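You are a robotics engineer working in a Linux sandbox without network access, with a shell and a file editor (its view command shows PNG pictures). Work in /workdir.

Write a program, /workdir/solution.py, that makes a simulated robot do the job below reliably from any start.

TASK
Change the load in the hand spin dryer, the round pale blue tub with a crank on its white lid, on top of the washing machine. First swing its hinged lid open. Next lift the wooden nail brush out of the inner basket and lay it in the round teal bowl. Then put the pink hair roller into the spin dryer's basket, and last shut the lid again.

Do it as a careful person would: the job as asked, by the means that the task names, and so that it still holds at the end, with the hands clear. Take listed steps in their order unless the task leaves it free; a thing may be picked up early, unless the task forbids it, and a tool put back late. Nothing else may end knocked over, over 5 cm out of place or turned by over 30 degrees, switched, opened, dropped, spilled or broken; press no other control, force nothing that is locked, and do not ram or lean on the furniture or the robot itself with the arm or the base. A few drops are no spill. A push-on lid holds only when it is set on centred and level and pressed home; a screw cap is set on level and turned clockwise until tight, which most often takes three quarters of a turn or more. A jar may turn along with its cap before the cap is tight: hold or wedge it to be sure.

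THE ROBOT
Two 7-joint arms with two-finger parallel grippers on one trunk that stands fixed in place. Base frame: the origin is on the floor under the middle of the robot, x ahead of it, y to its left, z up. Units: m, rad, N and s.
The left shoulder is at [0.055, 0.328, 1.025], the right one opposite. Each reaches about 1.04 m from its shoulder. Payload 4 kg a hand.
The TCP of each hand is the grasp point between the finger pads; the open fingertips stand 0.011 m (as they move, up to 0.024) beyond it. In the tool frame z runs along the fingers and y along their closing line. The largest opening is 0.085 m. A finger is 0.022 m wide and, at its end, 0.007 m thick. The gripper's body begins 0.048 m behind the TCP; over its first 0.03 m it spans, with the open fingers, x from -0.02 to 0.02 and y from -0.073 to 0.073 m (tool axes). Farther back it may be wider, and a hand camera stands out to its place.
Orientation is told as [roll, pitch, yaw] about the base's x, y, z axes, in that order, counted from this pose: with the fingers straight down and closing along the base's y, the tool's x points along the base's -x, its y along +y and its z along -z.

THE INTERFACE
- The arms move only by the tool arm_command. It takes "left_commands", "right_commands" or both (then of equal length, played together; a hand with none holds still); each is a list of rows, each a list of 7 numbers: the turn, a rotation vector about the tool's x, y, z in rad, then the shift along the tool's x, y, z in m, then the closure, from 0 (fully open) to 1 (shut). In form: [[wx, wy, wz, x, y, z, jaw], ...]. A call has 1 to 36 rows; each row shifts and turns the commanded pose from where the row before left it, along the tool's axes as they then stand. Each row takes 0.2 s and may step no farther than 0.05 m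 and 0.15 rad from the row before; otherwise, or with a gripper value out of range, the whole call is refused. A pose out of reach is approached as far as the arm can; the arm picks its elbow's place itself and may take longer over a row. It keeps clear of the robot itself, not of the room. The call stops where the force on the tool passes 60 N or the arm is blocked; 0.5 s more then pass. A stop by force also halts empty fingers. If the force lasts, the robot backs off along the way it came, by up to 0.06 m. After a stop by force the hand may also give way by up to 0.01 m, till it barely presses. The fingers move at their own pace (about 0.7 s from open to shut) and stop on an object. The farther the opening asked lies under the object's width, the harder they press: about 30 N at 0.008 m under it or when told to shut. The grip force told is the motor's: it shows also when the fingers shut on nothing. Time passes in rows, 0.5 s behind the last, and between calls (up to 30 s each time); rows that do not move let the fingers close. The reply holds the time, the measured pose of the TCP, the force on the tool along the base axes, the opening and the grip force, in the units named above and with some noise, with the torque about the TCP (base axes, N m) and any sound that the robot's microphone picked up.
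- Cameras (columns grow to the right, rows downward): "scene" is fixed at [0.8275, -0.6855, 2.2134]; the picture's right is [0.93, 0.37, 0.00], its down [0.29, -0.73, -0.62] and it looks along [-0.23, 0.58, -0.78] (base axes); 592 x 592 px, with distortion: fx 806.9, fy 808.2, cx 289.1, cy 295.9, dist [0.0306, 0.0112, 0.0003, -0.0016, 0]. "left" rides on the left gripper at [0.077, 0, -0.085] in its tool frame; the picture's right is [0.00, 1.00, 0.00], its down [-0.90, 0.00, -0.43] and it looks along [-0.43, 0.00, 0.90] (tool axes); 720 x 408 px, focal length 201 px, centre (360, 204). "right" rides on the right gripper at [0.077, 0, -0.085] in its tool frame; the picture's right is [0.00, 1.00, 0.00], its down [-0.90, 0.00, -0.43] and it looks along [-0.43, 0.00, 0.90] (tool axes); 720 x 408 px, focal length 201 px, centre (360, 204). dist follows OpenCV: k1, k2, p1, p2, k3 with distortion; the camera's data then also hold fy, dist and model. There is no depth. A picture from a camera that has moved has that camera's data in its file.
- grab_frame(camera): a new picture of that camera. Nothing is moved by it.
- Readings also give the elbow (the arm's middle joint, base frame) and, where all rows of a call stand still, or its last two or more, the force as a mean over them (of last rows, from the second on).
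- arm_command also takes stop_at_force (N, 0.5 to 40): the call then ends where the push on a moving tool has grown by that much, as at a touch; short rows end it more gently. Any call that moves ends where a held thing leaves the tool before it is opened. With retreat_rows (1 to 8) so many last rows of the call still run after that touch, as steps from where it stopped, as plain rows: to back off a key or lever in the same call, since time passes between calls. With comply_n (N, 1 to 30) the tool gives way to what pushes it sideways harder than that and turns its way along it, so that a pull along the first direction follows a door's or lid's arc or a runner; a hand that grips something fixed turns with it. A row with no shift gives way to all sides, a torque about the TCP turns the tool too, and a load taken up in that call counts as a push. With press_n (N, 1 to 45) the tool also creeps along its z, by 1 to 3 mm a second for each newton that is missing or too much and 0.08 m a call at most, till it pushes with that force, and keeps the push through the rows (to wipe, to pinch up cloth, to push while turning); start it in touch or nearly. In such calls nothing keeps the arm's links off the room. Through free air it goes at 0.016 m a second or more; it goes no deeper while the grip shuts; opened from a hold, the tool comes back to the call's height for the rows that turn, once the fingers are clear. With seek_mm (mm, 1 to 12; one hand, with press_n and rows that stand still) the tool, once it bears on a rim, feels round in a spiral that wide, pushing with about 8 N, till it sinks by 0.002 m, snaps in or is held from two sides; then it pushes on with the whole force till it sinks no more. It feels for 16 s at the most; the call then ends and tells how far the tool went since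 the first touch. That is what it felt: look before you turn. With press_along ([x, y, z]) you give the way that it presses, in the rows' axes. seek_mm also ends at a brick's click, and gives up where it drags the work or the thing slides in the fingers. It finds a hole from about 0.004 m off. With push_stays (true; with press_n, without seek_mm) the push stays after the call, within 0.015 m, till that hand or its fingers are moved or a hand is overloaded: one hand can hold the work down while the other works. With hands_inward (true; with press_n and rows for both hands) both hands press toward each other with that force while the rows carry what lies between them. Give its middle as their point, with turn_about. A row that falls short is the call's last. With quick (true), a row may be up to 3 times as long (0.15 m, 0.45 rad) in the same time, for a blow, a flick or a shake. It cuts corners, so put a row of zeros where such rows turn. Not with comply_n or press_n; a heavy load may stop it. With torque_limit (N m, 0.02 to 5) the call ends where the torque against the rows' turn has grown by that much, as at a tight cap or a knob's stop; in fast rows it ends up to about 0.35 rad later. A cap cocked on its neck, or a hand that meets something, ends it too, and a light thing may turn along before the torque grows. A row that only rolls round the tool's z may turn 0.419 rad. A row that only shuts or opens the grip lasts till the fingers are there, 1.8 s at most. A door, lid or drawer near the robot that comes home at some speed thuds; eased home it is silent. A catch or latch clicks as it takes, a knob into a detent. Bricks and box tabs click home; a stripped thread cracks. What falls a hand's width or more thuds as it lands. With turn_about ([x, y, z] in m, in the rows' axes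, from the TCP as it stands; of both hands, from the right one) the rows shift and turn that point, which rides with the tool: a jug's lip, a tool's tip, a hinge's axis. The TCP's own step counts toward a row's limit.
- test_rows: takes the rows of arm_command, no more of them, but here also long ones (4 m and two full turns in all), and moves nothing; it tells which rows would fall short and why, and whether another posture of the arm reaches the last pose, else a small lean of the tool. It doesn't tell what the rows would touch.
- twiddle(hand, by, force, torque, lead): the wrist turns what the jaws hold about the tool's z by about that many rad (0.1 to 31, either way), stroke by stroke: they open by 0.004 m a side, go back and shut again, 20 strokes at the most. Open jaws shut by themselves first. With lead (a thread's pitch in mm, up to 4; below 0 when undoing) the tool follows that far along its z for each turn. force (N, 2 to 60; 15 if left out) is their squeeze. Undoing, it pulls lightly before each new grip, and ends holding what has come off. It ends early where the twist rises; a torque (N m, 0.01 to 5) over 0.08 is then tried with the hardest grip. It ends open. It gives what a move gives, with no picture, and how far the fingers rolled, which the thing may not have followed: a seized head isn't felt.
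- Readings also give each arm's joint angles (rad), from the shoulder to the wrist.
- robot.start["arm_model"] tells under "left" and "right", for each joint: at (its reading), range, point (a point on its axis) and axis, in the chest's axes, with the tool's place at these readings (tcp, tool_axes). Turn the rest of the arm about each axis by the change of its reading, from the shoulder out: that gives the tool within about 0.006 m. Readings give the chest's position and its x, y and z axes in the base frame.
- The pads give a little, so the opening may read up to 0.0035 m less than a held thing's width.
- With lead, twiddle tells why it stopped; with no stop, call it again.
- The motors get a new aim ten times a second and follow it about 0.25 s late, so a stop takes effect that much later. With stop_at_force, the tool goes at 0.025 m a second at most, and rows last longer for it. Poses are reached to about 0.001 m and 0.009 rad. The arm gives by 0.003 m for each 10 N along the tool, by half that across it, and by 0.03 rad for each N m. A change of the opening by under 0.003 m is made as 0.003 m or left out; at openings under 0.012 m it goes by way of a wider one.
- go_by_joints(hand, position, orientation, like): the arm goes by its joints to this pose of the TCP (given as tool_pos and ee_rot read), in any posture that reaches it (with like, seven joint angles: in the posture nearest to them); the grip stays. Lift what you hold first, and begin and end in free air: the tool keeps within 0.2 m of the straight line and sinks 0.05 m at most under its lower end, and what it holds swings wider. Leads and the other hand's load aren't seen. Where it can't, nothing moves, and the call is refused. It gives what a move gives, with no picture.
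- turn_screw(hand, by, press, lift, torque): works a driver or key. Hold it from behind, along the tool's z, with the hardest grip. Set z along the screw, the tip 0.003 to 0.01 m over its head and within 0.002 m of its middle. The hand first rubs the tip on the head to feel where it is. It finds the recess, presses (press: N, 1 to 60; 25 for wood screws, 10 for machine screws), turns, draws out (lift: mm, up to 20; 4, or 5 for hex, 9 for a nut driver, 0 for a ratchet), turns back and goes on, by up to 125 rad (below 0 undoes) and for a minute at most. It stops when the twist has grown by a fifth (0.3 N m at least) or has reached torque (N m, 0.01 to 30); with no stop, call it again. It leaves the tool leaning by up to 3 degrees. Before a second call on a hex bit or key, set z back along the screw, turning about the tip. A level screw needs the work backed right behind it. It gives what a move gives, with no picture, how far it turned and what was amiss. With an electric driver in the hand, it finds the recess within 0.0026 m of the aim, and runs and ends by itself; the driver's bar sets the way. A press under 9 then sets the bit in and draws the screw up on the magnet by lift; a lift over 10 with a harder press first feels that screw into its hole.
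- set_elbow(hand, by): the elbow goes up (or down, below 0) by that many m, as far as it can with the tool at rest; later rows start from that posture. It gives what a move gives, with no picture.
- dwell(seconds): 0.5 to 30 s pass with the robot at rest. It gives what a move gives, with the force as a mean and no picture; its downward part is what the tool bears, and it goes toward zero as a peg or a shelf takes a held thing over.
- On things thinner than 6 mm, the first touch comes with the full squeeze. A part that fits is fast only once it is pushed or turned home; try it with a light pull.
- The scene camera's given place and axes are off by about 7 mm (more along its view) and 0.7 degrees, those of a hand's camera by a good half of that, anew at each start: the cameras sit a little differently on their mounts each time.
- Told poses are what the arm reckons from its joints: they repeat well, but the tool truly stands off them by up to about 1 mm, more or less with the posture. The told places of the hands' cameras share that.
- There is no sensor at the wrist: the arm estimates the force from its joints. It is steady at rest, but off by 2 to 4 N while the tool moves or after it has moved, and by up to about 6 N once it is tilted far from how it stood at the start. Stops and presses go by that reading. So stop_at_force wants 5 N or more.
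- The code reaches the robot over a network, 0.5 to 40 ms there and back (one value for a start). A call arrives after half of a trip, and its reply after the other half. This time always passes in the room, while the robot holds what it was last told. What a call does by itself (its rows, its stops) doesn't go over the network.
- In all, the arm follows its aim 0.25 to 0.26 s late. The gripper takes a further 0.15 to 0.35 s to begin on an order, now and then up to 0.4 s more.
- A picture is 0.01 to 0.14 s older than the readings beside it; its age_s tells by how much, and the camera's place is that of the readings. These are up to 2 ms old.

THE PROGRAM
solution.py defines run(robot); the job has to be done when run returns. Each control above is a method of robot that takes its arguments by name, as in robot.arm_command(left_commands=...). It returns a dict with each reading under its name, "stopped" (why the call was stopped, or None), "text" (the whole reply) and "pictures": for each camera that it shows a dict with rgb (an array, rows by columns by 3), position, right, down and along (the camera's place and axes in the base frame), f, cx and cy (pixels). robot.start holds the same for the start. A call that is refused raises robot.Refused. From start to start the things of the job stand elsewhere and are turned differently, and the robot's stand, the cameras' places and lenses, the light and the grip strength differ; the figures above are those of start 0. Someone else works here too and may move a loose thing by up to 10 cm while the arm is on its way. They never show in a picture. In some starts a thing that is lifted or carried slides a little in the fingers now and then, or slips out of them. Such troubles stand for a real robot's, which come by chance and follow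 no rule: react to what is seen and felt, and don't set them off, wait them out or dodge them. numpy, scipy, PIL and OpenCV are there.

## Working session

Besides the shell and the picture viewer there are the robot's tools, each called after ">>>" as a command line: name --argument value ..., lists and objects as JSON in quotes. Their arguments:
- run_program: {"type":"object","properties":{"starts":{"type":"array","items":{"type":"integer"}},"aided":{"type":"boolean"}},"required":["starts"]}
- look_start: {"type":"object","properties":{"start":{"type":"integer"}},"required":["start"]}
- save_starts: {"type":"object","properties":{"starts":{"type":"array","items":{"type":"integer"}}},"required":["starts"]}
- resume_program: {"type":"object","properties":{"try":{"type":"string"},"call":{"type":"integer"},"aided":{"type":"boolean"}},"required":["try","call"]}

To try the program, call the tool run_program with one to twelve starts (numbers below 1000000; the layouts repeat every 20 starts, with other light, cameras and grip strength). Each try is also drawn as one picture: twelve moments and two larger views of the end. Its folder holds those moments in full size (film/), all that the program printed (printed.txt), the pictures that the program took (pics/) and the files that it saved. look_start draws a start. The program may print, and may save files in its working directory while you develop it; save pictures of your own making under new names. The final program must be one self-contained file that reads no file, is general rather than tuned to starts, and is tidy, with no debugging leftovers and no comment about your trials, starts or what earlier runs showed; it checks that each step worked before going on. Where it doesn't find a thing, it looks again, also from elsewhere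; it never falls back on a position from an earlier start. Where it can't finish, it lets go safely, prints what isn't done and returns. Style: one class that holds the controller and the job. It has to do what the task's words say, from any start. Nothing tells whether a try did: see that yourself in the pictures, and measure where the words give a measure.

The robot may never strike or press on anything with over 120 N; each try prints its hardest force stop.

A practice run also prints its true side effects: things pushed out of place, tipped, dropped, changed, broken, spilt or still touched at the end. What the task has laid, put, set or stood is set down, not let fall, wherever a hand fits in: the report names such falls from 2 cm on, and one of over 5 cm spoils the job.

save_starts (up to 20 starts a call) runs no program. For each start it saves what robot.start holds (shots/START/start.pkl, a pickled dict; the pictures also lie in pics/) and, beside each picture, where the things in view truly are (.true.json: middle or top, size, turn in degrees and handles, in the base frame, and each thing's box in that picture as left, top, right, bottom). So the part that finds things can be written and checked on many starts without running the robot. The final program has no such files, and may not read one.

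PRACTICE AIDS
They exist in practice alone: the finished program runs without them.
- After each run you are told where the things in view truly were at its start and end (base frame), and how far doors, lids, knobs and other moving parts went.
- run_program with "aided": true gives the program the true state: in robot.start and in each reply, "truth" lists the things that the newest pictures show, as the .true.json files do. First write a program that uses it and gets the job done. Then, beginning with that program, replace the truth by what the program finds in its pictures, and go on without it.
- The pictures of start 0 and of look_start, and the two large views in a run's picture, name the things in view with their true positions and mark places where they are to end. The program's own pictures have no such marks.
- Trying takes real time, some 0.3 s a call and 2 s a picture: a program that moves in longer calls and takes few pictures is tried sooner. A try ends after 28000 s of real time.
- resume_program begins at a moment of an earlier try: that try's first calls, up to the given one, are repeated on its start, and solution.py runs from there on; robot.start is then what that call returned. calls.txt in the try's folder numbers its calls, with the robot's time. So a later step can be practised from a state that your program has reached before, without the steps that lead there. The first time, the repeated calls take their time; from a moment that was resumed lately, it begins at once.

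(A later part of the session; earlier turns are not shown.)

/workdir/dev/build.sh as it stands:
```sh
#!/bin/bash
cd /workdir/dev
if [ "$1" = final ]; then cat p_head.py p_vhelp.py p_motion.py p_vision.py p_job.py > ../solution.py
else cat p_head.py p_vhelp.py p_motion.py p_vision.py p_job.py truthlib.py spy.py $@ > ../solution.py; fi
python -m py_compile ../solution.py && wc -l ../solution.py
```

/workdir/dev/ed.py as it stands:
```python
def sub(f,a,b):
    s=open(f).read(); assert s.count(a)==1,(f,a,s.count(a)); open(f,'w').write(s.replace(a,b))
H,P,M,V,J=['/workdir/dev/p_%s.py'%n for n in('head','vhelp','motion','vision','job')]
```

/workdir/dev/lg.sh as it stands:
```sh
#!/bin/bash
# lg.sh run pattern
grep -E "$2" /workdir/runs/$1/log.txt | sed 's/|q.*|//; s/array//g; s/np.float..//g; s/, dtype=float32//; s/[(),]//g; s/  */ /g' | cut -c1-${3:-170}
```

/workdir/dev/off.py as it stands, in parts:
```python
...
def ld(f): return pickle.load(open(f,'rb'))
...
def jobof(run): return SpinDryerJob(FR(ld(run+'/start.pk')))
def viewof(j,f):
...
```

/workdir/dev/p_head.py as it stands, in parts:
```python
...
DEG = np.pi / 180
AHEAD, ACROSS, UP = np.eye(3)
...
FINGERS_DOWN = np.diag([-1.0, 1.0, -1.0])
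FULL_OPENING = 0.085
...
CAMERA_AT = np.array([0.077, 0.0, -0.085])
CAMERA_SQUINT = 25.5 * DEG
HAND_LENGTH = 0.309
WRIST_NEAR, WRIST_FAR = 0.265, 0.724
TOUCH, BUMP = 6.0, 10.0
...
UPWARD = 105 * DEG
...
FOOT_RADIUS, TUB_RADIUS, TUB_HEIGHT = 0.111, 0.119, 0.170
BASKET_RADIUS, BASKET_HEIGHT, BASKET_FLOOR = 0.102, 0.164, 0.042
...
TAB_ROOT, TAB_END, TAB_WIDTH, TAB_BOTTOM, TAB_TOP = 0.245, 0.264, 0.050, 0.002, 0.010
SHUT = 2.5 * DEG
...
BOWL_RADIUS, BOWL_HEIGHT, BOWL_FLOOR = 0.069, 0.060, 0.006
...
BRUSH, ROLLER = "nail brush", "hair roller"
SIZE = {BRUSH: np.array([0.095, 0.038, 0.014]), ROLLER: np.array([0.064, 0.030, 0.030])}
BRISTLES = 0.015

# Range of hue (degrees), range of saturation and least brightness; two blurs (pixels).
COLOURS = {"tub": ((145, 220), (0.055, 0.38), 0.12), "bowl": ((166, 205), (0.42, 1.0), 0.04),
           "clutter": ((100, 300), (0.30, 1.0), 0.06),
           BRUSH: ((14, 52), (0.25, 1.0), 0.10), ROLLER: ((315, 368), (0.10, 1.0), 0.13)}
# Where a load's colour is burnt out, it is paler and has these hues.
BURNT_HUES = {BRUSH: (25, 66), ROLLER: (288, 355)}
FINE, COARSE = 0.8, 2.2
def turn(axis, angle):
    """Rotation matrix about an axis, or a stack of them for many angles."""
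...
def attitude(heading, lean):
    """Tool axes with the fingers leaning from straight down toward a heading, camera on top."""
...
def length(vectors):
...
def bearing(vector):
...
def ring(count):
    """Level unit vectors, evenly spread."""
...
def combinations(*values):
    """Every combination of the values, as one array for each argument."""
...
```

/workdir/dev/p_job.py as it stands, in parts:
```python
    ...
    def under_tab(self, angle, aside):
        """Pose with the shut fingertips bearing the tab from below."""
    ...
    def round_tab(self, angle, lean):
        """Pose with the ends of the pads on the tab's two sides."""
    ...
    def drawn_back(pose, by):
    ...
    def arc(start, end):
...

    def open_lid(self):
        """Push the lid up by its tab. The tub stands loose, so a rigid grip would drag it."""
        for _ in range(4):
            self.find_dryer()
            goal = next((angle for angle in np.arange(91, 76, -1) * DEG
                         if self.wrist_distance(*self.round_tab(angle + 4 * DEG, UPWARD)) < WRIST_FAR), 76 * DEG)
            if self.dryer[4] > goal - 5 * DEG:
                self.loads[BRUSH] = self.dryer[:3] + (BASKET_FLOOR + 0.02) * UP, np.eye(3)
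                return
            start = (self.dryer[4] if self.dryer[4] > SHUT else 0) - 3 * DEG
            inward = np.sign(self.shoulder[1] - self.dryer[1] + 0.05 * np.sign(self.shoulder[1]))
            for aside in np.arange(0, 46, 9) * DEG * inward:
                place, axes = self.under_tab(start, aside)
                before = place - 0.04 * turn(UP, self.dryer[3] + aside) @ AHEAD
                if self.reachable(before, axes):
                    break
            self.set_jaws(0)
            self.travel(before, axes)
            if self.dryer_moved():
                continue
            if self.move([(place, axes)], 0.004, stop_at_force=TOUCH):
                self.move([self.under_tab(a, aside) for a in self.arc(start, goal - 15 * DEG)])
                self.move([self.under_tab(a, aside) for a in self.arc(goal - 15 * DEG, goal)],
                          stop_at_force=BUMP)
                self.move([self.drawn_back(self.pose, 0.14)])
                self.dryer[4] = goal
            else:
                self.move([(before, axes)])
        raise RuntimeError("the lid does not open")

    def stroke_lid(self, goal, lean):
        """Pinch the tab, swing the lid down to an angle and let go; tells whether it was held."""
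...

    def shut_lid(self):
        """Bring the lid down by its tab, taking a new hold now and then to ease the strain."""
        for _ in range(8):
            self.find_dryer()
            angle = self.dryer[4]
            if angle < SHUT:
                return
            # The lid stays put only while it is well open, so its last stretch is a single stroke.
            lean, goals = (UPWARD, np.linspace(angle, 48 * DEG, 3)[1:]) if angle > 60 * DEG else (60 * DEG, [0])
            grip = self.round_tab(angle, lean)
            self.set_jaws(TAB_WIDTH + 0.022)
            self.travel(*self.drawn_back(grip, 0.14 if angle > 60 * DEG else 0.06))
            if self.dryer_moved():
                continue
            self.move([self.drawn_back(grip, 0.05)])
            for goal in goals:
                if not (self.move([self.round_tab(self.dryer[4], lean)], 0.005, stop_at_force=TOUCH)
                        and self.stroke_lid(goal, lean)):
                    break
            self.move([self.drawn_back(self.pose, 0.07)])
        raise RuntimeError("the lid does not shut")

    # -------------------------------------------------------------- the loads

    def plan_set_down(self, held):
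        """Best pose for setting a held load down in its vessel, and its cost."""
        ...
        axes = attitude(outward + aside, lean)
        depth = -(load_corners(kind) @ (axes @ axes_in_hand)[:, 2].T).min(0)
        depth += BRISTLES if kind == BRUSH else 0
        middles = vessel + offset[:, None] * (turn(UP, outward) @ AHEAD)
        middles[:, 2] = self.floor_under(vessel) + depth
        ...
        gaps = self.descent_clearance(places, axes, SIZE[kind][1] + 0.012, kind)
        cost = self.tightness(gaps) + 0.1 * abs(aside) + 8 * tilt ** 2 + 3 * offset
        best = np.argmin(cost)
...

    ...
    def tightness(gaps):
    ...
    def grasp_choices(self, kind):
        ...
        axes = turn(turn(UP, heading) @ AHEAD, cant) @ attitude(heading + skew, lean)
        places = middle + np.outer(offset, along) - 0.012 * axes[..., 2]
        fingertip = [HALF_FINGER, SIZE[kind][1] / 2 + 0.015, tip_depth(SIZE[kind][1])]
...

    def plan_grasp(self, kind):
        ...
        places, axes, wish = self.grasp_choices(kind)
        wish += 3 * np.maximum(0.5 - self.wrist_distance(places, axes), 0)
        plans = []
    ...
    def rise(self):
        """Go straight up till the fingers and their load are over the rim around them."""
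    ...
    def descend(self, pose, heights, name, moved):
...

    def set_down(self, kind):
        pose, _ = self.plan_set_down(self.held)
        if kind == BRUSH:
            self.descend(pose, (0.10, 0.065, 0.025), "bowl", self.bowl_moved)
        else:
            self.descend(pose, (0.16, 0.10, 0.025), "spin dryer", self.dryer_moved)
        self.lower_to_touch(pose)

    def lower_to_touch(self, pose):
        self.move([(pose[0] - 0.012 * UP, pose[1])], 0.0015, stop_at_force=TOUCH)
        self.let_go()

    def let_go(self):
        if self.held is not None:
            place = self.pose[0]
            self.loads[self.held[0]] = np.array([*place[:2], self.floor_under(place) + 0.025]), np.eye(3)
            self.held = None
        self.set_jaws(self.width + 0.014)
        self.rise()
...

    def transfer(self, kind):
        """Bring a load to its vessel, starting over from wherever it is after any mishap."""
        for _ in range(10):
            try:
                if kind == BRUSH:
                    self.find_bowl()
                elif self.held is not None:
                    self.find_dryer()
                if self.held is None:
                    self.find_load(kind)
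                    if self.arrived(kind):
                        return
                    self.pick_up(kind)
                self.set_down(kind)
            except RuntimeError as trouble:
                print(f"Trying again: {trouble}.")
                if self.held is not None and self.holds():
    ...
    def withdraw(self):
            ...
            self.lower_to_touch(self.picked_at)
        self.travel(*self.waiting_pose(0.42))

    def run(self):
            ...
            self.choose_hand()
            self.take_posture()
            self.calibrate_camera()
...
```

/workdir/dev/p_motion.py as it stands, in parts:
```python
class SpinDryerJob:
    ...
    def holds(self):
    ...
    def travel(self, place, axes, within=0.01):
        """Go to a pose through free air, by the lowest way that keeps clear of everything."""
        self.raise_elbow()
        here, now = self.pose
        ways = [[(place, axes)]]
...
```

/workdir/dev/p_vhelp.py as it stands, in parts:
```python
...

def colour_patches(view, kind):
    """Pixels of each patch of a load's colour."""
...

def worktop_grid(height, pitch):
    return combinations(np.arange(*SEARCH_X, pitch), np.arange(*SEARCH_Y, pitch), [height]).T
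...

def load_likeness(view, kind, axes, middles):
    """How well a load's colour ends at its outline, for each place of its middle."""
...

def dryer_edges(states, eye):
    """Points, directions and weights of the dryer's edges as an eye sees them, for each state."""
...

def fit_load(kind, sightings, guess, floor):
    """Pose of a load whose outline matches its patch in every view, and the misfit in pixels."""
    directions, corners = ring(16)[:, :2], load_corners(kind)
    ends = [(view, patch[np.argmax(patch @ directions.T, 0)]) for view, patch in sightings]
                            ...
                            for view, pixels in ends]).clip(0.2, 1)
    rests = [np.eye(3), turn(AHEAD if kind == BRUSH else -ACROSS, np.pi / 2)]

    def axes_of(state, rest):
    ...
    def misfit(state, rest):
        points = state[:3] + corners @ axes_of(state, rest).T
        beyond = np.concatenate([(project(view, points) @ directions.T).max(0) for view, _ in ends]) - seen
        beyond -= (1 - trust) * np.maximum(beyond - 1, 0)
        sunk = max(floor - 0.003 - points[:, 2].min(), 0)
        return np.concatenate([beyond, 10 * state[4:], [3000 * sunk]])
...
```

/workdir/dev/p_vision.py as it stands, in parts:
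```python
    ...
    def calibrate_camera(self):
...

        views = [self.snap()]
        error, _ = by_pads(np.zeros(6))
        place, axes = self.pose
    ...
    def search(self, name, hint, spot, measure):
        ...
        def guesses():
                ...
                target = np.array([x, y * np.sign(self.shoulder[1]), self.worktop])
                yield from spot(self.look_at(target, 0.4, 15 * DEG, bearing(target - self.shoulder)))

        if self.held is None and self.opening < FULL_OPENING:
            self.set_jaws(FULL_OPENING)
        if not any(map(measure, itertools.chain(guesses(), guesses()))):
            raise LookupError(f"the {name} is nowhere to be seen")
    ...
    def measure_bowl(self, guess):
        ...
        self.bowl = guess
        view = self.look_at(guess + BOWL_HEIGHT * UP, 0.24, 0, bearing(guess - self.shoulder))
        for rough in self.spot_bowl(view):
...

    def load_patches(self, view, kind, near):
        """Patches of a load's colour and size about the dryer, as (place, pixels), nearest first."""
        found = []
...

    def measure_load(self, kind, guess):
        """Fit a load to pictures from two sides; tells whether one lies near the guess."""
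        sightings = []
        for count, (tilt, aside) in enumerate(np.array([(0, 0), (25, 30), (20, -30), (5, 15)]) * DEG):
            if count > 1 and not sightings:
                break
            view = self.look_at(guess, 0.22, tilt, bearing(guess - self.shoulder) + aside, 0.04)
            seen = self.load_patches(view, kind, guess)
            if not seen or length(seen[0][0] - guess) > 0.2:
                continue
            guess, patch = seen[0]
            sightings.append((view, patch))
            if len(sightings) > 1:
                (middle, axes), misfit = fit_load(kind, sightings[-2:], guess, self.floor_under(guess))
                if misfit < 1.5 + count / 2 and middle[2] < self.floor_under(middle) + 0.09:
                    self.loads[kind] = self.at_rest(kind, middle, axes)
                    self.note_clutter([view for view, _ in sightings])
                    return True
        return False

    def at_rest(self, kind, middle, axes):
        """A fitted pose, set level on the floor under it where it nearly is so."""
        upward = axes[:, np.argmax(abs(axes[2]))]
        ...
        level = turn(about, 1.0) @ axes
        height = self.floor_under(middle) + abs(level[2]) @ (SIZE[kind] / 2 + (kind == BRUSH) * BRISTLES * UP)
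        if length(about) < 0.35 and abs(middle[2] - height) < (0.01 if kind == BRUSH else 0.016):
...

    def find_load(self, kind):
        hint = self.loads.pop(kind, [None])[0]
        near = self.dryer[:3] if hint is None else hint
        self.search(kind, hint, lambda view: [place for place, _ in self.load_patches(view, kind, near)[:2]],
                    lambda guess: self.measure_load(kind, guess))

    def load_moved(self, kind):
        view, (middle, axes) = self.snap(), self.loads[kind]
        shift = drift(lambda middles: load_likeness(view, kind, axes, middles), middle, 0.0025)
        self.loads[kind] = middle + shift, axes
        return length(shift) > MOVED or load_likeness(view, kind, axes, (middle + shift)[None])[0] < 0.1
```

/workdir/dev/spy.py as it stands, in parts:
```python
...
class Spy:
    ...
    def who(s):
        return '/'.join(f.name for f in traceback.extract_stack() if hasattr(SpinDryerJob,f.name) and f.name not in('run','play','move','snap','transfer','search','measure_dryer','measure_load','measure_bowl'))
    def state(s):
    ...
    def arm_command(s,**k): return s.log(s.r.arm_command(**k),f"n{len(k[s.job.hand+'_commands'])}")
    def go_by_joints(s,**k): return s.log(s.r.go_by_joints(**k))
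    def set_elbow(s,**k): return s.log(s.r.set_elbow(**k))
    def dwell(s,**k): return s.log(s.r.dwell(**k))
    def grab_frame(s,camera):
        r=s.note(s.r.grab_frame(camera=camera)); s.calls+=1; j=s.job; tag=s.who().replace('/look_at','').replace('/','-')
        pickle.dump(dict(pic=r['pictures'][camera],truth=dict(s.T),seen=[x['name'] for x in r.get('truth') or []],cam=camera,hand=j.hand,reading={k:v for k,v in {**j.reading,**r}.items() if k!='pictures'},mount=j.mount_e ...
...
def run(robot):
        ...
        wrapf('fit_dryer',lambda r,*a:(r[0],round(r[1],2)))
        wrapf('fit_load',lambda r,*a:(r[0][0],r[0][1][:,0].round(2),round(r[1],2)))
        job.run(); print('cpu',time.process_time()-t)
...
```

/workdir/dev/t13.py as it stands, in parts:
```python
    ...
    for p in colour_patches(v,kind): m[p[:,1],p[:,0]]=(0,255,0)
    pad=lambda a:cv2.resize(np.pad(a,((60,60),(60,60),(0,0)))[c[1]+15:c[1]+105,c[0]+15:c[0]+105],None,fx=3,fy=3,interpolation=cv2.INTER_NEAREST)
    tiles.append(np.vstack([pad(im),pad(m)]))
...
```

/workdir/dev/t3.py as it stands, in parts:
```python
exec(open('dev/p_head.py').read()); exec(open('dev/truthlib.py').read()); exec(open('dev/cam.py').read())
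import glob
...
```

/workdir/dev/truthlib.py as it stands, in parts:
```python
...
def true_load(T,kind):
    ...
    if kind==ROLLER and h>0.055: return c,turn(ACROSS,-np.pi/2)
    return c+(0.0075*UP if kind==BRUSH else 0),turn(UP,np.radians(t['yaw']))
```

```bash
cd /workdir; cat > dev/wind.py <<'EOF'
import re,glob,pickle,sys,numpy as np
for d in sorted(glob.glob(f'runs/{sys.argv[1]}_start*')):
    o=[]; prev=None; was=False; top=0
    for l in open(d+'/log.txt'):
        if 'did not get' in l: o.append('STUCK'); break
        if not l.startswith('#'): continue
        q=np.array(re.search(r'\|q\[(.*?)\]',l)[1].split(),float); n=l.split()[0]; who=l.split()[2].split('/'); lean=re.search(r'lean(\d+)',l)[1]
        now=(int(abs(q[[0,2]]).max()>2.0), int(abs(q[[4,6]]).max()>2.0)); top=max(top,abs(q[::2]).max())
        if prev and now!=was: o.append(f"{n[1:]}:{who[0][:6]}{'.L' if 'look_at' in who else ''}{'.E' if 'raise_elbow' in who else ''} {prev}>{lean} {'S'*now[0]}{'W'*now[1]}")
        prev,was=lean,now
    print(d[9:],top,'; '.join(o))
EOF
python dev/wind.py '01[45]'; grep -n -B1 -A22 "class Arm" dev/base.py
```

```text
start2 2.7 9:open_l.L 40>76 W; 21:open_l.L 96>60 ; 95:shut_l 61>105 W; 108:shut_l.L.E 106>105 ; 128:shut_l.L 41>75 W; 131:withdr 75>35 
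start21 2.9 9:open_l.L 40>76 W; 21:open_l.L 95>61 ; 67:pick_u 26>50 W; 75:set_do 50>37 ; 124:shut_l.L 60>40 W; 126:shut_l.L 40>76 ; 128:withdr 76>35 W
start22 3.0 9:open_l.L 40>76 W; 22:open_l.L 96>61 ; 176:shut_l.L 60>40 W; 178:shut_l.L 40>76 ; 180:withdr 76>35 W
start23 3.0 9:open_l.L 41>76 W; 21:open_l.L 95>61 ; 65:pick_u 31>50 W; 72:pick_u 50>50 ; 121:shut_l.L 60>41 W; 123:shut_l.L 41>75 ; 125:withdr 75>35 W
start24 3.0 23:find_b.L 60>26 W; 29:find_l.L 18>51 ; 32:pick_u 50>16 W; 71:pick_u 50>50 ; 74:pick_u 50>50 W; 87:find_l.L 26>50 ; 112:shut_l 61>60 W; 117:shut_l 60>60 ; 122:shut_l.L 60>40 W; 124:shut_l.L 40>76 ; 126:withdr 76>35 W
start26 2.8 114:shut_l 60>60 W; 119:shut_l 60>60 ; 124:shut_l.L 60>40 W; 126:shut_l.L 40>76 ; 128:withdr 76>35 W
start28 2.3 130:withdr 76>35 S
start29 3.0 9:open_l.L 41>75 W; 21:open_l.L 96>61 ; 73:set_do.E 50>50 W; 74:set_do 50>38 ; 112:shut_l 61>60 W; 117:shut_l 60>61 ; 122:shut_l.L 60>40 W; 124:shut_l.L 40>76 ; 126:withdr 76>35 W
start40 3.1 13:open_l 76>75 S; 25:find_b.L 61>25 W; 28:find_l.L.E 25>25 SW; 63:find_l.L 5>31 W; 67:find_l.L 31>5 SW; 70:find_l.L 5>31 W; 74:pick_u 30>30 SW; STUCK
start42 2.8 9:open_l.L 40>76 W; 21:open_l.L 96>60 ; 123:shut_l.L 95>61 W; 126:shut_l 61>105 ; 141:shut_l.L 95>60 W; 149:shut_l 60>60 ; 154:shut_l.L 60>40 W; 156:shut_l.L 40>76 ; 158:withdr 76>35 W
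start43 3.0 9:open_l.L 40>76 W; 21:open_l.L 96>60 ; 111:shut_l 61>60 W; 116:shut_l 60>60 ; 121:shut_l.L 60>40 W; 123:shut_l.L 40>76 ; 125:withdr 76>35 W
start45 3.1 9:open_l.L 40>76 W; 21:open_l.L 96>60 ; 87:shut_l.L 31>95 W; 108:shut_l.L 95>61 ; 117:shut_l 60>60 W; 122:shut_l.L 60>40 ; 124:shut_l.L 40>75 W; 126:withdr 75>35 
start47 3.1 9:open_l.L 41>75 W; 15:open_l 75>103 SW; 16:open_l 103>105 W; 17:open_l 105>105 SW; 19:open_l.L.E 105>105 W; STUCK
start48 1.3 
10-    return turn(UP, heading) @ turn([0,1,0], -lean) @ np.diag([1.0,-1.0,-1.0]) @ turn(UP, roll)
11:class Arm:
12-    def __init__(s, model, chest):
13-        s.at=np.array(model['at']); s.rng=np.array(model['range']); s.pt=np.array(model['point'])+chest
14-        s.ax=np.array([unit(a) for a in model['axis']]); s.tcp=np.array(model['tcp'])+chest; s.R=np.array(model['tool_axes']).T
15-    def fk(s,q,jac=False):
16-        R=np.eye(3); t=np.zeros(3); P=[];A=[]
17-        Ms=Rot.from_rotvec(s.ax*(np.asarray(q)-s.at)[:,None]).as_matrix()
18-        for p,a,M in zip(s.pt,s.ax,Ms):
19-            P.append(R@p+t);A.append(R@a)
20-            t=R@(p-M@p)+t; R=R@M
21-        p=R@s.tcp+t
22-        if jac:
23-            P=np.array(P);A=np.array(A)
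24-            return p,R@s.R,np.vstack([np.cross(A,p-P).T,A.T]),P
25-        return p,R@s.R
26-    def ik(s,p,R,q0):
27-        q=np.array(q0,float)
28-        for i in range(150):
29-            pp,RR,J,_=s.fk(q,True)
30-            e=np.r_[p-pp,0.3*Rot.from_matrix(R@RR.T).as_rotvec()]; J[3:]*=0.3
31-            if np.linalg.norm(e)<1e-4: break
32-            dq=J.T@np.linalg.solve(J@J.T+1e-4*np.eye(6),e)
33-            q=np.clip(q+dq*min(1,0.3/np.abs(dq).max()),s.rng[:,0]+.02,s.rng[:,1]-.02)
```

```bash
cd /workdir; ls runs/015_start48/*t_find_load.pkl | sed 's/.*\///' | head -9 | tr '\n' ' '; sed -i 's/c\[1\]+15:c\[1\]+105,c\[0\]+15:c\[0\]+105\],None,fx=3,fy=3/c[1]:c[1]+120,c[0]:c[0]+120],None,fx=2.3,fy=2.3/' dev/t13.py; python dev/t13.py 015_start48 B $(ls runs/015_start48/*t_find_load.pkl | sed -E 's/.*\/s0*([0-9]+)_.*/\1/' | sed -n 2,7p); dev/lg.sh 015_start42 'Trying|pick_up.*(rise|set_jaws.* g[1-9])' 250 | sed -E 's/ D\[[^]]*\] [0-9.]+//; s/ R\[.*B\[[^]]*\]//'
```

```text
s028_left_find_load.pkl s030_left_find_load.pkl s048_left_find_load.pkl s050_left_find_load.pkl s052_left_find_load.pkl s079_left_find_load.pkl s081_left_find_load.pkl s084_left_find_load.pkl s087_left_find_load.pkl Trying again: the nail brush has moved.
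#52 93.4 pick_up/set_jaws n1 p[0.816 0.004 0.918] lean26 F[ 1. -2. 1.] w0.04 g23.0 N[0.818 0.007 0.898] 
#53 95.3 pick_up/rise/shift n14 p[0.816 0.004 1. ] lean28 F[ 1. -2. 0.] w0.0185 g0.1 N[0.811 0.011 0.898] STOP stopped in row 8 right hand: the held thing left the tool; the comman
Trying again: the nail brush slipped out of the fingers.
#71 124.0 pick_up/set_jaws n1 p[0.816 0.009 0.916] lean26 F[1. 0. 1.] w0.04 g23.2 N[0.811 0.013 0.898] 
#72 127.5 pick_up/rise/shift n14 p[0.817 0.008 1.076] lean34 F[ 2. -1. -0.] w0.0393 g22.9 N[0.815 0.014 1.056]t12 
#105 170.3 pick_up/set_jaws n1 p[0.556 0.01 0.882] lean25 F[2. 1. 1.] w0.0316 g22.3 N[0.563 -0.262 0.861] 
#106 172.2 pick_up/rise/shift n7 p[0.556 0.01 0.966] lean25 F[ 3. -0. -1.] w0.0316 g22.6 N[0.563 -0.262 0.861] 
```

View /workdir/dev/m.png

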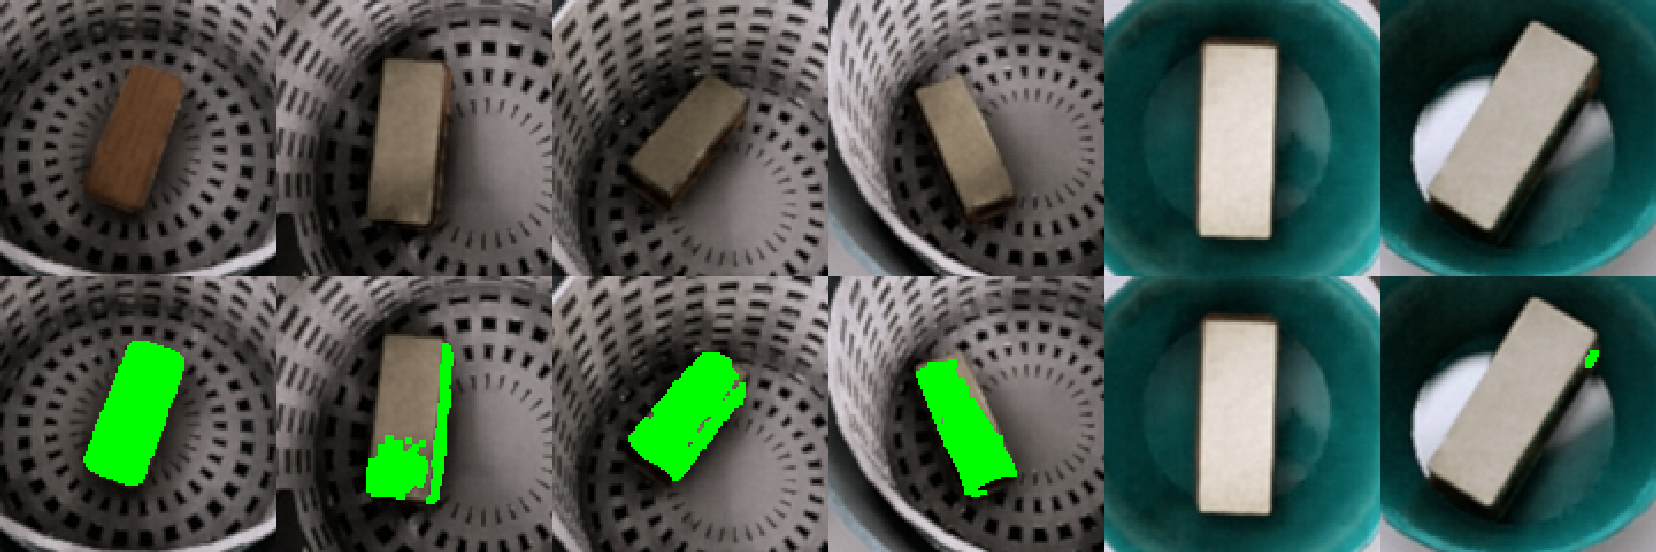

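```bash
cd /workdir; mkdir -p dev/bak1; cp dev/p_*.py dev/bak1/; cat >> dev/ed.py <<'EOF'
import re
def setdef(f,name,new):
    """replace a def (method or function) by new text"""
    s=open(f).read(); m=re.search(r'^( *)def '+name+r'\(.*?(?=^\n*(?:\1(?:def |@|# -)|def |class )|\Z)',s[:],re.S|re.M)
    ind=m[1]; a=m.start(); rest=s[a:].split('\n'); n=1
    while n<len(rest) and (not rest[n].strip() or rest[n].startswith(ind+' ')): n+=1
    while not rest[n-1].strip(): n-=1
    open(f,'w').write(s[:a]+new.strip('\n')+'\n'+'\n'.join(rest[n:]))
EOF
python - <<'EOF'
exec(open('dev/ed.py').read())
# ---- head
sub(H,"HAND_LENGTH = 0.309\n","UPPER_ARM, FOREARM, HAND_LENGTH = 0.421, 0.314, 0.309\n")
sub(H,"""0.038, 0.014]), ROLLER: np.array([0.064, 0.030, 0.030])}
BRISTLES = 0.015
""","""0.038, 0.029]), ROLLER: np.array([0.064, 0.030, 0.030])}
# The shades by which a load is known: the brush by its wooden back or, tipped over, as a whole.
SHADES = {BRUSH: ("wood", BRUSH), ROLLER: (ROLLER,)}
""")
sub(H,"""           "clutter": ((100, 300), (0.30, 1.0), 0.06),
           BRUSH: ((14, 52), (0.25, 1.0), 0.10),""","""           "clutter": ((100, 300), (0.30, 1.0), 0.06), "wood": ((14, 52), (0.25, 1.0), 0.10),
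           BRUSH: ((14, 62), (0.09, 1.0), 0.10),""")
sub(H,"BURNT_HUES = {BRUSH: (25, 66),","BURNT_HUES = {\"wood\": (25, 66), BRUSH: (25, 66),")
setdef(H,'load_corners','''
def load_corners(shade):
    """Points that span the part of a load that has a shade, in the load's own frame."""
    if shade == ROLLER:
        return np.array([(end, y, z) for end in (-1, 1) for y, z, _ in ring(24)]) * SIZE[ROLLER] / 2
    half, rounding = SIZE[BRUSH] / 2, 0.006
    rim = ring(16) @ turn(UP, np.pi / 16)
    rim = np.sign(rim.round(6)) * (half - rounding) + rounding * rim
    wood = np.vstack([rim, rim + half * UP])
    bristle_ends = combinations((-0.9, 0.9), (-0.84, 0.84), [-1]).T * half
    return wood if shade == "wood" else np.vstack([wood, bristle_ends])
''')
# ---- vision helpers
s=open(P).read()
a,b=s.index('def colour_patches'),s.index('def worktop_grid'); s=s[:a]+s[a:b].replace('kind','shade').replace("a load's colour","a shade")+s[b:]
a,b=s.index('def load_likeness'),s.index('def dryer_edges'); s=s[:a]+s[a:b].replace('kind','shade').replace("load's colour","load's shade")+s[b:]
open(P,'w').write(s)
sub(P,"def fit_load(kind, sightings,","def fit_load(kind, shade, sightings,")
sub(P,"directions, corners = ring(16)[:, :2], load_corners(kind)","directions, corners, body = ring(16)[:, :2], load_corners(shade), load_corners(kind)")
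sub(P,"    rests = [np.eye(3), turn(AHEAD if kind == BRUSH else -ACROSS, np.pi / 2)]\n",
"""    rests = {"wood": [np.eye(3)], BRUSH: turn(AHEAD, [np.pi / 2, np.pi]),
             ROLLER: turn(ACROSS, [0, -np.pi / 2])}[shade]
""")
sub(P,"""        points = state[:3] + corners @ axes_of(state, rest).T
""","""        axes = axes_of(state, rest)
        points = state[:3] + corners @ axes.T
""")
sub(P,"points[:, 2].min(), 0)","state[2] - (body @ axes[2]).min(), 0)")
# ---- motion
sub(M,"        self.held = None\n","        self.shade = None\n        self.held = None\n")
sub(M,"""        self.raise_elbow()
        here, now""","""        self.mind_posture(place, axes)
        here, now""")
setdef(M,'raise_elbow','''
    def mind_posture(self, place, axes):
        """Get the arm into a posture that suits a pose about to be taken.

        Rows that lead past a straight wrist wind its joints up to their stops, so the wrist is
        bent over to the other side by the joints, high up in free air.
        """
        joints, bend = np.array(self.reading[self.hand + "_joint angles"]), self.wrist_bend(place, axes)
        if abs(bend) > 20 * DEG and (joints[5] * bend < 0 or abs(joints[:5:2]).max() > 110 * DEG):
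            self.travel(*self.raised_pose(0), within=0.15)
            self.take_posture(0.9 if bend > 0 else -0.5)
        sideways = np.cross(UP, self.arm_to_wrist(*self.pose))
        if abs((self.reading[self.hand + "_elbow"] - self.shoulder) @ sideways) > 0.12 * length(sideways):
            with contextlib.suppress(self.robot.Refused):
                self.reading = self.robot.set_elbow(hand=self.hand, by=0.3)

    def raised_pose(self, bend):
        """The pose with the upper arm nearly upright, the forearm level and the wrist bent."""
        heading = -35 * DEG * np.sign(self.shoulder[1])
        wrist = self.shoulder + turn(UP, heading) @ (UPPER_ARM * turn(ACROSS, 0.2) @ UP + FOREARM * AHEAD)
        axes = attitude(heading, np.pi / 2 - bend)
        return wrist + HAND_LENGTH * axes[:, 2], axes
''')
setdef(M,'waiting_pose','''
    def resting_pose(self):
        side = np.sign(self.shoulder[1])
        return self.shoulder + [0.42, -0.1 * side, 0.2], attitude(-10 * DEG * side, 35 * DEG)
''')
setdef(M,'take_posture','''
    def take_posture(self, bend):
        """Go by the joints to a raised pose, with none of them wound up."""
        place, axes = self.raised_pose(bend)
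        orientation = Rotation.from_matrix(axes @ FINGERS_DOWN).as_euler("xyz")
        plain = [35 * DEG * float(np.sign(self.shoulder[1])), 0.2, 0, np.pi / 2 - 0.2, 0, bend, 0]
        for posture in ({"like": plain}, {}):
            with contextlib.suppress(self.robot.Refused):
                self.reading = self.robot.go_by_joints(hand=self.hand, position=place.tolist(),
                                                       orientation=orientation.tolist(), **posture)
                return
        self.move([(place, axes)])
''')
setdef(M,'wrist_distance','''
    def arm_to_wrist(self, places, axes):
        return places - HAND_LENGTH * axes[..., 2] - self.shoulder

    def wrist_distance(self, places, axes):
        return length(self.arm_to_wrist(places, axes))

    def wrist_bend(self, places, axes):
        """How far the hand hangs below the line of the forearm, with the elbow up."""
        arm = self.arm_to_wrist(places, axes)
        span, level = length(arm), length(arm[..., :2])
        fold = np.arccos(np.clip((span ** 2 + FOREARM ** 2 - UPPER_ARM ** 2) / (2 * span * FOREARM), -1, 1))
        outward = np.sum(arm[..., :2] * axes[..., :2, 2], -1) / level
        return np.arctan2(arm[..., 2], level) - fold - np.arctan2(axes[..., 2, 2], outward)

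    def strain(self, places, axes):
        """Cost of working downward with a nearly straight wrist."""
        return 3 * np.maximum(40 * DEG - self.wrist_bend(places, axes), 0)
''')
setdef(M,'look_at','''
    def look_at(self, target, distance, tilt, heading):
        """Picture of a point from the free pose nearest to the wished one; no tilt is straight down."""
        farther, steeper, aside = combinations(np.arange(0, 0.17, 0.04), np.arange(-40, 41, 8) * DEG,
                                               np.arange(-60, 61, 15) * DEG)
        sight = attitude(heading + aside, tilt + steeper)[..., 2]
        axes = attitude(heading + aside, tilt + steeper + CAMERA_SQUINT)
        places = target - (distance + farther)[:, None] * sight - axes @ CAMERA_AT
        return self.snap_from_best(places, axes, 4 * farther + abs(steeper) + 0.5 * abs(aside))

    def look_down_on(self, target, height, earlier=()):
        """Picture of the patch about a point, unhidden and from another side than the earlier views."""
        steps = np.arange(-0.2, 0.21, 0.04)
        x, y, higher, lean, aside = combinations(steps, steps, (0, 0.08), np.arange(5, 66, 10) * DEG,
                                                 np.arange(-60, 61, 30) * DEG)
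        eyes, heading = target + np.column_stack([x, y, height + higher]), bearing(target - self.shoulder)
        axes = attitude(heading + aside, lean)
        places = eyes - axes @ CAMERA_AT
        best_sight = attitude(heading + aside, lean - CAMERA_SQUINT + 10 * DEG)[..., 2]
        cost = 4 * length((target - eyes) / length(target - eyes)[:, None] - best_sight) ** 2
        cost += 2 * np.hypot(x, y) + 4 * higher + 0.3 * abs(aside)
        cost += self.strain(places, axes) + 20 * ~self.reachable(places, axes)
        cost += sum(40 * np.maximum(0.11 - length((eyes - view["eye"])[:, :2]), 0) for view in earlier)
        few, patch = np.argsort(cost)[:900], target + 0.03 * ring(6)
        lines = patch + np.linspace(0.05, 0.9, 30)[:, None, None, None] * (eyes[few, None] - patch)
        hidden = (self.free_space(lines).min(0) < 0.002).mean(1)
        return self.snap_from_best(places[few], axes[few], cost[few] + 4 * hidden)

    def snap_from_best(self, places, axes, cost):
        cramped = 200 * np.maximum(0.035 - self.clearance(places, axes), 0)
        best = np.argmin(cost + cramped + 20 * ~self.reachable(places, axes))
        self.travel(places[best], axes[best], within=0.1)
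        return self.snap()
''')
# ---- vision
sub(V,"self.waiting_pose(0.42)","self.resting_pose()")
sub(V,"self.look_at(target, 0.4, 15 * DEG, bearing(target - self.shoulder))","self.look_down_on(target, 0.38)")
sub(V,"self.look_at(guess + BOWL_HEIGHT * UP, 0.24, 0, bearing(guess - self.shoulder))","self.look_down_on(guess + BOWL_HEIGHT * UP, 0.24)")
sub(V,"""        if self.held is None and self.opening < FULL_OPENING:
            self.set_jaws(FULL_OPENING)
""","")
sub(M,"""    def snap_from_best(self, places, axes, cost):
""","""    def snap_from_best(self, places, axes, cost):
        if self.held is None and self.opening < FULL_OPENING:
            self.set_jaws(FULL_OPENING)
""")
setdef(V,'load_patches','''
    def load_patches(self, view, kind, shade, near):
        """Patches of a load's shade and size about the dryer, as (place, pixels), nearest first."""
        found = []
        for patch in colour_patches(view, shade):
            place = on_level(view, patch.mean(0), self.worktop + BASKET_FLOOR + 0.025)
            if length(place[:2] - self.dryer[:2]) > BASKET_RADIUS:
                place = on_level(view, patch.mean(0), self.worktop + 0.025)
            ray, (ahead, aside) = place - view["eye"], place[:2] - self.dryer[:2]
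            area = len(patch) * (ray @ view["axes"][2]) ** 3 / length(ray) / view["lens"][0, 0] ** 2
            if 0.15 < area / np.prod(SIZE[kind][:2]) < 2.5 and -0.4 < ahead < 0.11 and abs(aside) < 0.65:
                found.append((place, patch))
        return sorted(found, key=lambda pair: length(pair[0] - near))
''')
setdef(V,'measure_load','''
    def measure_load(self, kind, guess):
        """Fit a load to pictures from two sides; tells whether one lies near the guess."""
        views, sightings = [], {shade: [] for shade in SHADES[kind]}
        while len(views) < (4 if any(sightings.values()) else 2):
            views.append(self.look_down_on(guess, 0.21, views))
            fits, aim = [], guess
            for shade in reversed(SHADES[kind]):
                seen = self.load_patches(views[-1], kind, shade, aim)
                if seen and length(seen[0][0] - aim) < 0.15:
                    guess, patch = seen[0]
                    sightings[shade].append((views[-1], patch))
                    if len(sightings[shade]) > 1:
                        fit = fit_load(kind, shade, sightings[shade][-2:], guess, self.floor_under(guess))
                        fits.append((*fit, shade))
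            for (middle, axes), misfit, shade in sorted(fits, key=lambda fit: fit[1]):
                if misfit < 1 + len(views) / 2 and middle[2] < self.floor_under(middle) + 0.09:
                    self.loads[kind], self.shade = self.at_rest(kind, middle, axes), shade
                    self.note_clutter([view for view, _ in sightings[shade]])
                    return True
        return False
''')
sub(V,"abs(level[2]) @ (SIZE[kind] / 2 + (kind == BRUSH) * BRISTLES * UP)","abs(level[2]) @ SIZE[kind] / 2")
setdef(V,'find_load','''
    def find_load(self, kind):
        hint = self.loads.pop(kind, [None])[0]
        near = self.dryer[:3] if hint is None else hint

        def spot(view):
            return [place for shade in SHADES[kind] for place, _ in self.load_patches(view, kind, shade, near)[:2]]

        self.search(kind, hint, spot, lambda guess: self.measure_load(kind, guess))
''')
sub(V,"load_likeness(view, kind, axes, middles)","load_likeness(view, self.shade, axes, middles)")
sub(V,"load_likeness(view, kind, axes, (middle","load_likeness(view, self.shade, axes, (middle")
# ---- job
sub(J,"        depth += BRISTLES if kind == BRUSH else 0\n","")
sub(J,"cost = self.tightness(gaps) + 0.1","cost = self.tightness(gaps) + self.strain(places, axes) + 0.1")
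sub(J,"wish += 3 * np.maximum(0.5 - self.wrist_distance(places, axes), 0)","wish += self.strain(places, axes)")
sub(J,"places = middle + np.outer(offset, along) - 0.012","places = middle + (kind == BRUSH) * 0.006 * UP + np.outer(offset, along) - 0.012")
sub(J,"self.waiting_pose(0.42)","self.resting_pose()")
setdef(J,'open_lid','''
    def open_lid(self):
        """Push the lid up by its tab. The tub stands loose, so a rigid grip would drag it."""
        self.find_dryer()
        goal = next((angle for angle in np.arange(91, 76, -1) * DEG
                     if self.reachable(*self.round_tab(angle + 4 * DEG, UPWARD))), 76 * DEG)
        if self.dryer[4] > goal - 5 * DEG:
            self.loads[BRUSH] = self.dryer[:3] + (BASKET_FLOOR + 0.02) * UP, np.eye(3)
            return True
        start = (self.dryer[4] if self.dryer[4] > SHUT else 0) - 3 * DEG
        inward = np.sign(self.shoulder[1] - self.dryer[1] + 0.05 * np.sign(self.shoulder[1]))
        for aside in np.arange(0, 46, 9) * DEG * inward:
            place, axes = self.under_tab(start, aside)
            before = place - 0.04 * turn(UP, self.dryer[3] + aside) @ AHEAD
            if self.reachable(before, axes):
                break
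        self.set_jaws(0)
        self.travel(before, axes)
        if self.dryer_moved():
            raise RuntimeError("the spin dryer has moved")
        if not self.move([(place, axes)], 0.004, stop_at_force=TOUCH):
            self.move([(before, axes)])
            raise RuntimeError("the fingers did not get under the tab")
        if self.move([self.under_tab(a, aside) for a in self.arc(start, max(start, goal - 15 * DEG))]):
            self.move([self.under_tab(a, aside) for a in self.arc(goal - 15 * DEG, goal)], stop_at_force=BUMP)
        self.move([self.drawn_back(self.pose, 0.14)])
        self.dryer[4] = goal
        return False
''')
setdef(J,'shut_lid','''
    def shut_lid(self):
        """Bring the lid down by its tab, taking a new hold now and then to ease the strain."""
        self.find_dryer()
        angle = self.dryer[4]
        if angle < SHUT:
            return True
        # The lid stays put only while it is well open, so its last stretch is a single stroke.
        lean, goals = (UPWARD, np.linspace(angle, 48 * DEG, 3)[1:]) if angle > 60 * DEG else (60 * DEG, [0])
        grip = self.round_tab(angle, lean)
        self.set_jaws(TAB_WIDTH + 0.022)
        self.travel(*self.drawn_back(grip, 0.14 if angle > 60 * DEG else 0.06))
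        if self.dryer_moved():
            raise RuntimeError("the spin dryer has moved")
        self.move([self.drawn_back(grip, 0.05)])
        for goal in goals:
            if not (self.move([self.round_tab(self.dryer[4], lean)], 0.005, stop_at_force=TOUCH)
                    and self.stroke_lid(goal, lean)):
                break
        self.move([self.drawn_back(self.pose, 0.07)])
        return False
''')
setdef(J,'set_down','''
    def set_down(self, kind):
        """Lower the held load into its vessel; tells whether it was felt to land."""
        pose, _ = self.plan_set_down(self.held)
        if kind == BRUSH:
            self.descend(pose, (0.10, 0.065, 0.025), "bowl", self.bowl_moved)
        else:
            self.descend(pose, (0.16, 0.10, 0.025), "spin dryer", self.dryer_moved)
        return self.lower_to_touch(pose)
''')
setdef(J,'lower_to_touch','''
    def lower_to_touch(self, pose):
        touched = not self.move([(pose[0] - 0.012 * UP, pose[1])], 0.0015, stop_at_force=TOUCH)
        self.let_go()
        return touched
''')
setdef(J,'transfer','''
    def transfer(self, kind):
        """Bring a load to its vessel from wherever it is, be that the hand."""
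        if kind == BRUSH:
            self.find_bowl()
        elif self.held is not None:
            self.find_dryer()
        if self.held is None:
            self.find_load(kind)
            if self.arrived(kind):
                return True
            self.pick_up(kind)
        landed = self.set_down(kind)
        # Glare can hide a pale load; it then counts if it was felt to land inside its vessel.
        return self.arrived(kind) if self.measure_load(kind, self.loads.pop(kind)[0]) else landed
''')
setdef(J,'run','''
    def persist(self, step):
        """Repeat a step till it sees its goal reached, starting over after any mishap."""
        for _ in range(12):
            try:
                if step():
                    return
            except RuntimeError as trouble:
                print(f"Trying again: {trouble}.")
                self.recover()
        raise RuntimeError("too many attempts have failed")

    def recover(self):
        """Get the hand out of any vessel, keeping hold of a load that it still has."""
        if self.held is not None and self.holds():
            self.rise()
        elif self.dryer is not None and self.pose[0][2] < self.worktop + TUB_HEIGHT - 0.03 or self.held:
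            self.let_go()

    def run(self):
        steps = [("open the lid", self.open_lid),
                 ("lay the nail brush in the bowl", lambda: self.transfer(BRUSH)),
                 ("put the hair roller into the basket", lambda: self.transfer(ROLLER)),
                 ("shut the lid", self.shut_lid)]
        try:
            self.choose_hand()
            self.take_posture(0.9)
            self.calibrate_camera()
            while steps:
                self.persist(steps[0][1])
                print(f"Done: {steps.pop(0)[0]}.")
        except (RuntimeError, LookupError, self.robot.Refused) as trouble:
            print(f"Giving up: {trouble}. Not done: {', '.join(name for name, _ in steps)}.")
        try:
            self.withdraw()
        except (RuntimeError, self.robot.Refused) as trouble:
            print(f"The hand is not back at rest: {trouble}.")
''')
setdef(J,'recover','''
    def recover(self):
        """Get the hand up and free, keeping hold of a load that it still has."""
        if self.held is not None and self.holds():
            self.rise()
        elif self.dryer is not None:
            self.let_go()
''')
sub(V,"""        views = [self.snap()]
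        error, _ = by_pads""","""        place, axes = self.resting_pose()
        self.travel(place + 0.16 * AHEAD, axes)
        views = [self.snap()]
        error, _ = by_pads""")
s=open('dev/spy.py').read()
s=s.replace("'search','measure_dryer'","'search','persist','snap_from_best','measure_dryer'").replace(".replace('/look_at','')",".replace('/look_at','').replace('/look_down_on','')")
s=s.replace("wrapf('fit_load',lambda r,*a:(r[0][0],r[0][1][:,0].round(2),round(r[1],2)))","wrapf('fit_load',lambda r,*a:(a[1],r[0][0],r[0][1][:,0].round(2),r[0][1][2,2].round(1),round(r[1],2)))")
s=s.replace("def go_by_joints(s,**k): return s.log(s.r.go_by_joints(**k))","""def go_by_joints(s,**k):
        try: return s.log(s.r.go_by_joints(**k))
        except s.Refused as e: print('Trying REFUSED',e); raise""").replace("s.log(s.r.set_elbow(**k))","s.log(s.r.set_elbow(**k),'raise_elbow')")
open('dev/spy.py','w').write(s)
sub('dev/truthlib.py',"c+(0.0075*UP if kind==BRUSH else 0)","c")
EOF
tail -8 dev/p_job.py; dev/build.sh
cat > dev/t16.py <<'EOF'
exec(open('dev/off.py').read())
from multiprocessing import Pool
def one(run):
    j=jobof(run); res=[]; fs=sorted(glob.glob(run+'/s*t_find_load.pkl')+glob.glob(run+'/s*t_.pkl')); seen=set()
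    for a,b in zip(fs,fs[1:]):
        na,nb=[int(f.split('/s')[-1][:3]) for f in (a,b)]
        if nb-na>3: continue
        ds=ld(a),ld(b); kind=BRUSH
        if kind not in ds[1]['truth']: continue
        t=ds[1]['truth'][kind]; c=np.array(t['centre'])
        if tuple(c) in seen or not all(abs((c-d['pic']['position'])@d['pic']['right'])<0.1 and length(c-d['pic']['position'])<0.3 for d in ds): continue
        seen.add(tuple(c)); row=[]
        for shade in SHADES[kind]:
            S=[]
            for d in ds:
                j.reading=d['reading']; j.hand=d['hand']; j.held=None; j.mount_error=d['mount']; j.dryer=d['dryer']; j.bowl=d['bowl']
                v=j.develop(d['pic'],d['cam']); s=j.load_patches(v,kind,shade,c)
                if s and length(s[0][0]-c)<0.15: S.append((v,s[0][1])); g=s[0][0]
            if len(S)<2: row.append('--'); continue
            (m,ax),mis=fit_load(kind,shade,S,g,j.floor_under(g)); m,ax=j.at_rest(kind,m,ax)
            row.append('%.0f,%.0f,%.0f/%.1f'%(length((m-c)[:2])*1e3,(m-c)[2]*1e3,np.arccos(ax[2,2].clip(-1,1))/DEG,mis))
        res.append(f"t{t.get('tilt',0)} "+' '.join(row))
    return run[5:]+' '+' | '.join(res)
if __name__=='__main__':
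    with Pool(2) as P: print('\n'.join(P.map(one,sorted(glob.glob('runs/'+sys.argv[1])))))
EOF
OMP_NUM_THREADS=1 python dev/t16.py '01[1245]_start*'
```

```text
        try:
            self.withdraw()
        except (RuntimeError, self.robot.Refused) as trouble:
            print(f"The hand is not back at rest: {trouble}.")


def run(robot):
    SpinDryerJob(robot).run()
1269 ../solution.py
011_start2 t0 2,2,0/2.0 2,2,180/1.4
011_start8 t0 1,1,0/1.9 2,0,180/1.6
012_start2 t90 6,6,24/6.4 1,1,90/2.9
012_start20 t0 1,2,0/1.8 2,2,180/1.4
012_start25 t0 0,1,0/2.0 1,1,180/1.5
012_start27 t0 1,2,0/1.9 1,2,180/1.3
014_start2 t0 1,2,0/2.5 1,2,180/1.7
014_start21 t0 1,3,0/1.7 1,3,180/1.2
014_start22 t0 2,2,0/1.9 3,2,180/1.3
014_start23 t0 2,4,0/1.4 2,4,180/1.1
014_start24 t0 3,4,0/2.3 3,4,180/1.6
014_start26 t0 2,2,0/1.6 2,2,180/1.1
014_start28 t0 1,-0,0/1.7 1,-0,180/1.5
014_start29 t0 1,-0,0/1.6 1,-0,180/1.3
015_start40 t0 1,1,0/2.0 1,1,180/1.4
015_start42 t0 2,-1,0/1.4 2,-1,180/0.6 | t0 2,-0,0/2.3 2,-0,180/1.5
015_start43 t0 1,-1,0/1.5 1,-1,180/1.3
015_start45 t0 1,4,0/2.2 1,4,180/1.2
015_start47 t0 1,0,0/0.8 0,0,180/0.5 | t0 1,1,0/1.8 1,1,180/1.4
015_start48 t177 -- 5,-5,180/1.5
```

```bash
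cd /workdir; cat > dev/t17.py <<'EOF'
exec(open('dev/off.py').read())
for run,ns in (('014_start24',(28,30,57,60)),('015_start45',(28,30)),('015_start48',(48,50,79,81))):
  j=jobof('runs/'+run)
  for n in ns:
    f=glob.glob(f'runs/{run}/s{n:03d}*')[0]; v,T=viewof(j,f); d=ld(f); j.dryer=d['dryer']; j.bowl=d['bowl']
    if BRUSH not in T: print(n,'no truth'); continue
    c,ax=true_load(T,BRUSH); sh='wood' if T[BRUSH].get('tilt',0)<10 else BRUSH
    if sh==BRUSH: ax=ax@turn(AHEAD,np.pi)
    s=j.load_patches(v,BRUSH,sh,c); D=ring(16)[:,:2]
    print(n,T[BRUSH]['size'],round(length(c-v['eye']),3),((project(v,c+load_corners(sh)@ax.T)@D.T).max(0)-(s[0][1]@D.T).max(0)).round(1) if s else None)
EOF
python dev/t17.py
```

```text
28 [0.095, 0.038, 0.029] 0.224 [ 2.7  3.4  3.8  3.5  4.7  3.6  2.9  1.4 -1.4 -1.9 -1.9 -2.2 -1.6 -1.2 -0.4  0.1]
30 [0.095, 0.038, 0.029] 0.306 [ 0.5  1.5  3.   3.9  4.7  3.7  3.2  1.8  1.3 -0.1 -0.2 -0.7 -0.5 -0.7 -0.   0. ]
57 [0.095, 0.038, 0.029] 0.229 [ 1.8  4.1  4.9  4.3  3.8  3.2  3.1  2.3 -0.1  0.4  0.3  0.3  0.1  0.6  1.   1.1]
60 [0.095, 0.038, 0.029] 0.222 [ 0.9  1.1  6.8  7.8  8.6  7.6  7.7  6.6  4.8  2.6  1.1  0.1  0.  -0.3 -0.   0.4]Traceback (most recent call last):
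  File "/workdir/dev/t17.py", line 5, in <module>
    f=glob.glob(f'runs/{run}/s{n:03d}*')[0]; v,T=viewof(j,f); d=ld(f); j.dryer=d['dryer']; j.bowl=d['bowl']
      ~~~~~~~~~~~~~~~~~~~~~~~~~~~~~~~~~~^^^
IndexError: list index out of range
```

```bash
cd /workdir; cat > dev/t17.py <<'EOF'
exec(open('dev/off.py').read())
D=ring(16)[:,:2]; data=[]
for run in sorted(glob.glob('runs/01[245]_start*')):
  j=jobof(run)
  for f in sorted(glob.glob(run+'/s*t_find_load.pkl'))[:6]:
    d=ld(f); T=d['truth']
    if BRUSH not in T or T[BRUSH].get('tilt',0)>3: continue
    c,ax=true_load(T,BRUSH)
    if length(c-d['pic']['position'])>0.32 or abs((c-d['pic']['position'])@d['pic']['right'])>0.03: continue
    v,T=viewof(j,f); j.dryer=d['dryer']; j.bowl=d['bowl']
    s=j.load_patches(v,BRUSH,'wood',c)
    if s: data.append(({k:v[k] for k in('eye','axes','lens','dist')},c,ax,(s[0][1]@D.T).max(0)))
print(len(data))
def corners(p):
    half=np.array([p[0]/2,p[1]/2,0]); r=p[3]; rim=ring(16)@turn(UP,np.pi/16); rim=np.sign(rim.round(6))*(half-r)+r*rim
    return np.vstack([rim+0.0145*UP,rim+(0.0145-p[2])*UP])
def res(p):
    o=[]
    for v,c,ax,s in data:
        r=(project(v,c+corners(p)@ax.T)@D.T).max(0)-s; o.append(r-D@(r@D)/8)
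    return np.concatenate(o)
p0=[0.095,0.038,0.0145,0.006]; f=least_squares(res,p0,loss='soft_l1',x_scale=0.01); print(abs(res(p0)).mean(),f.x*1e3,abs(f.fun).mean())
EOF
python dev/t17.py;  python dev/t13.py 014_start24 B 28 30 57 60
```

```text
73
1.8486161716726361 [91.83  36.178  1.051  6.664] 0.576771146032478
```

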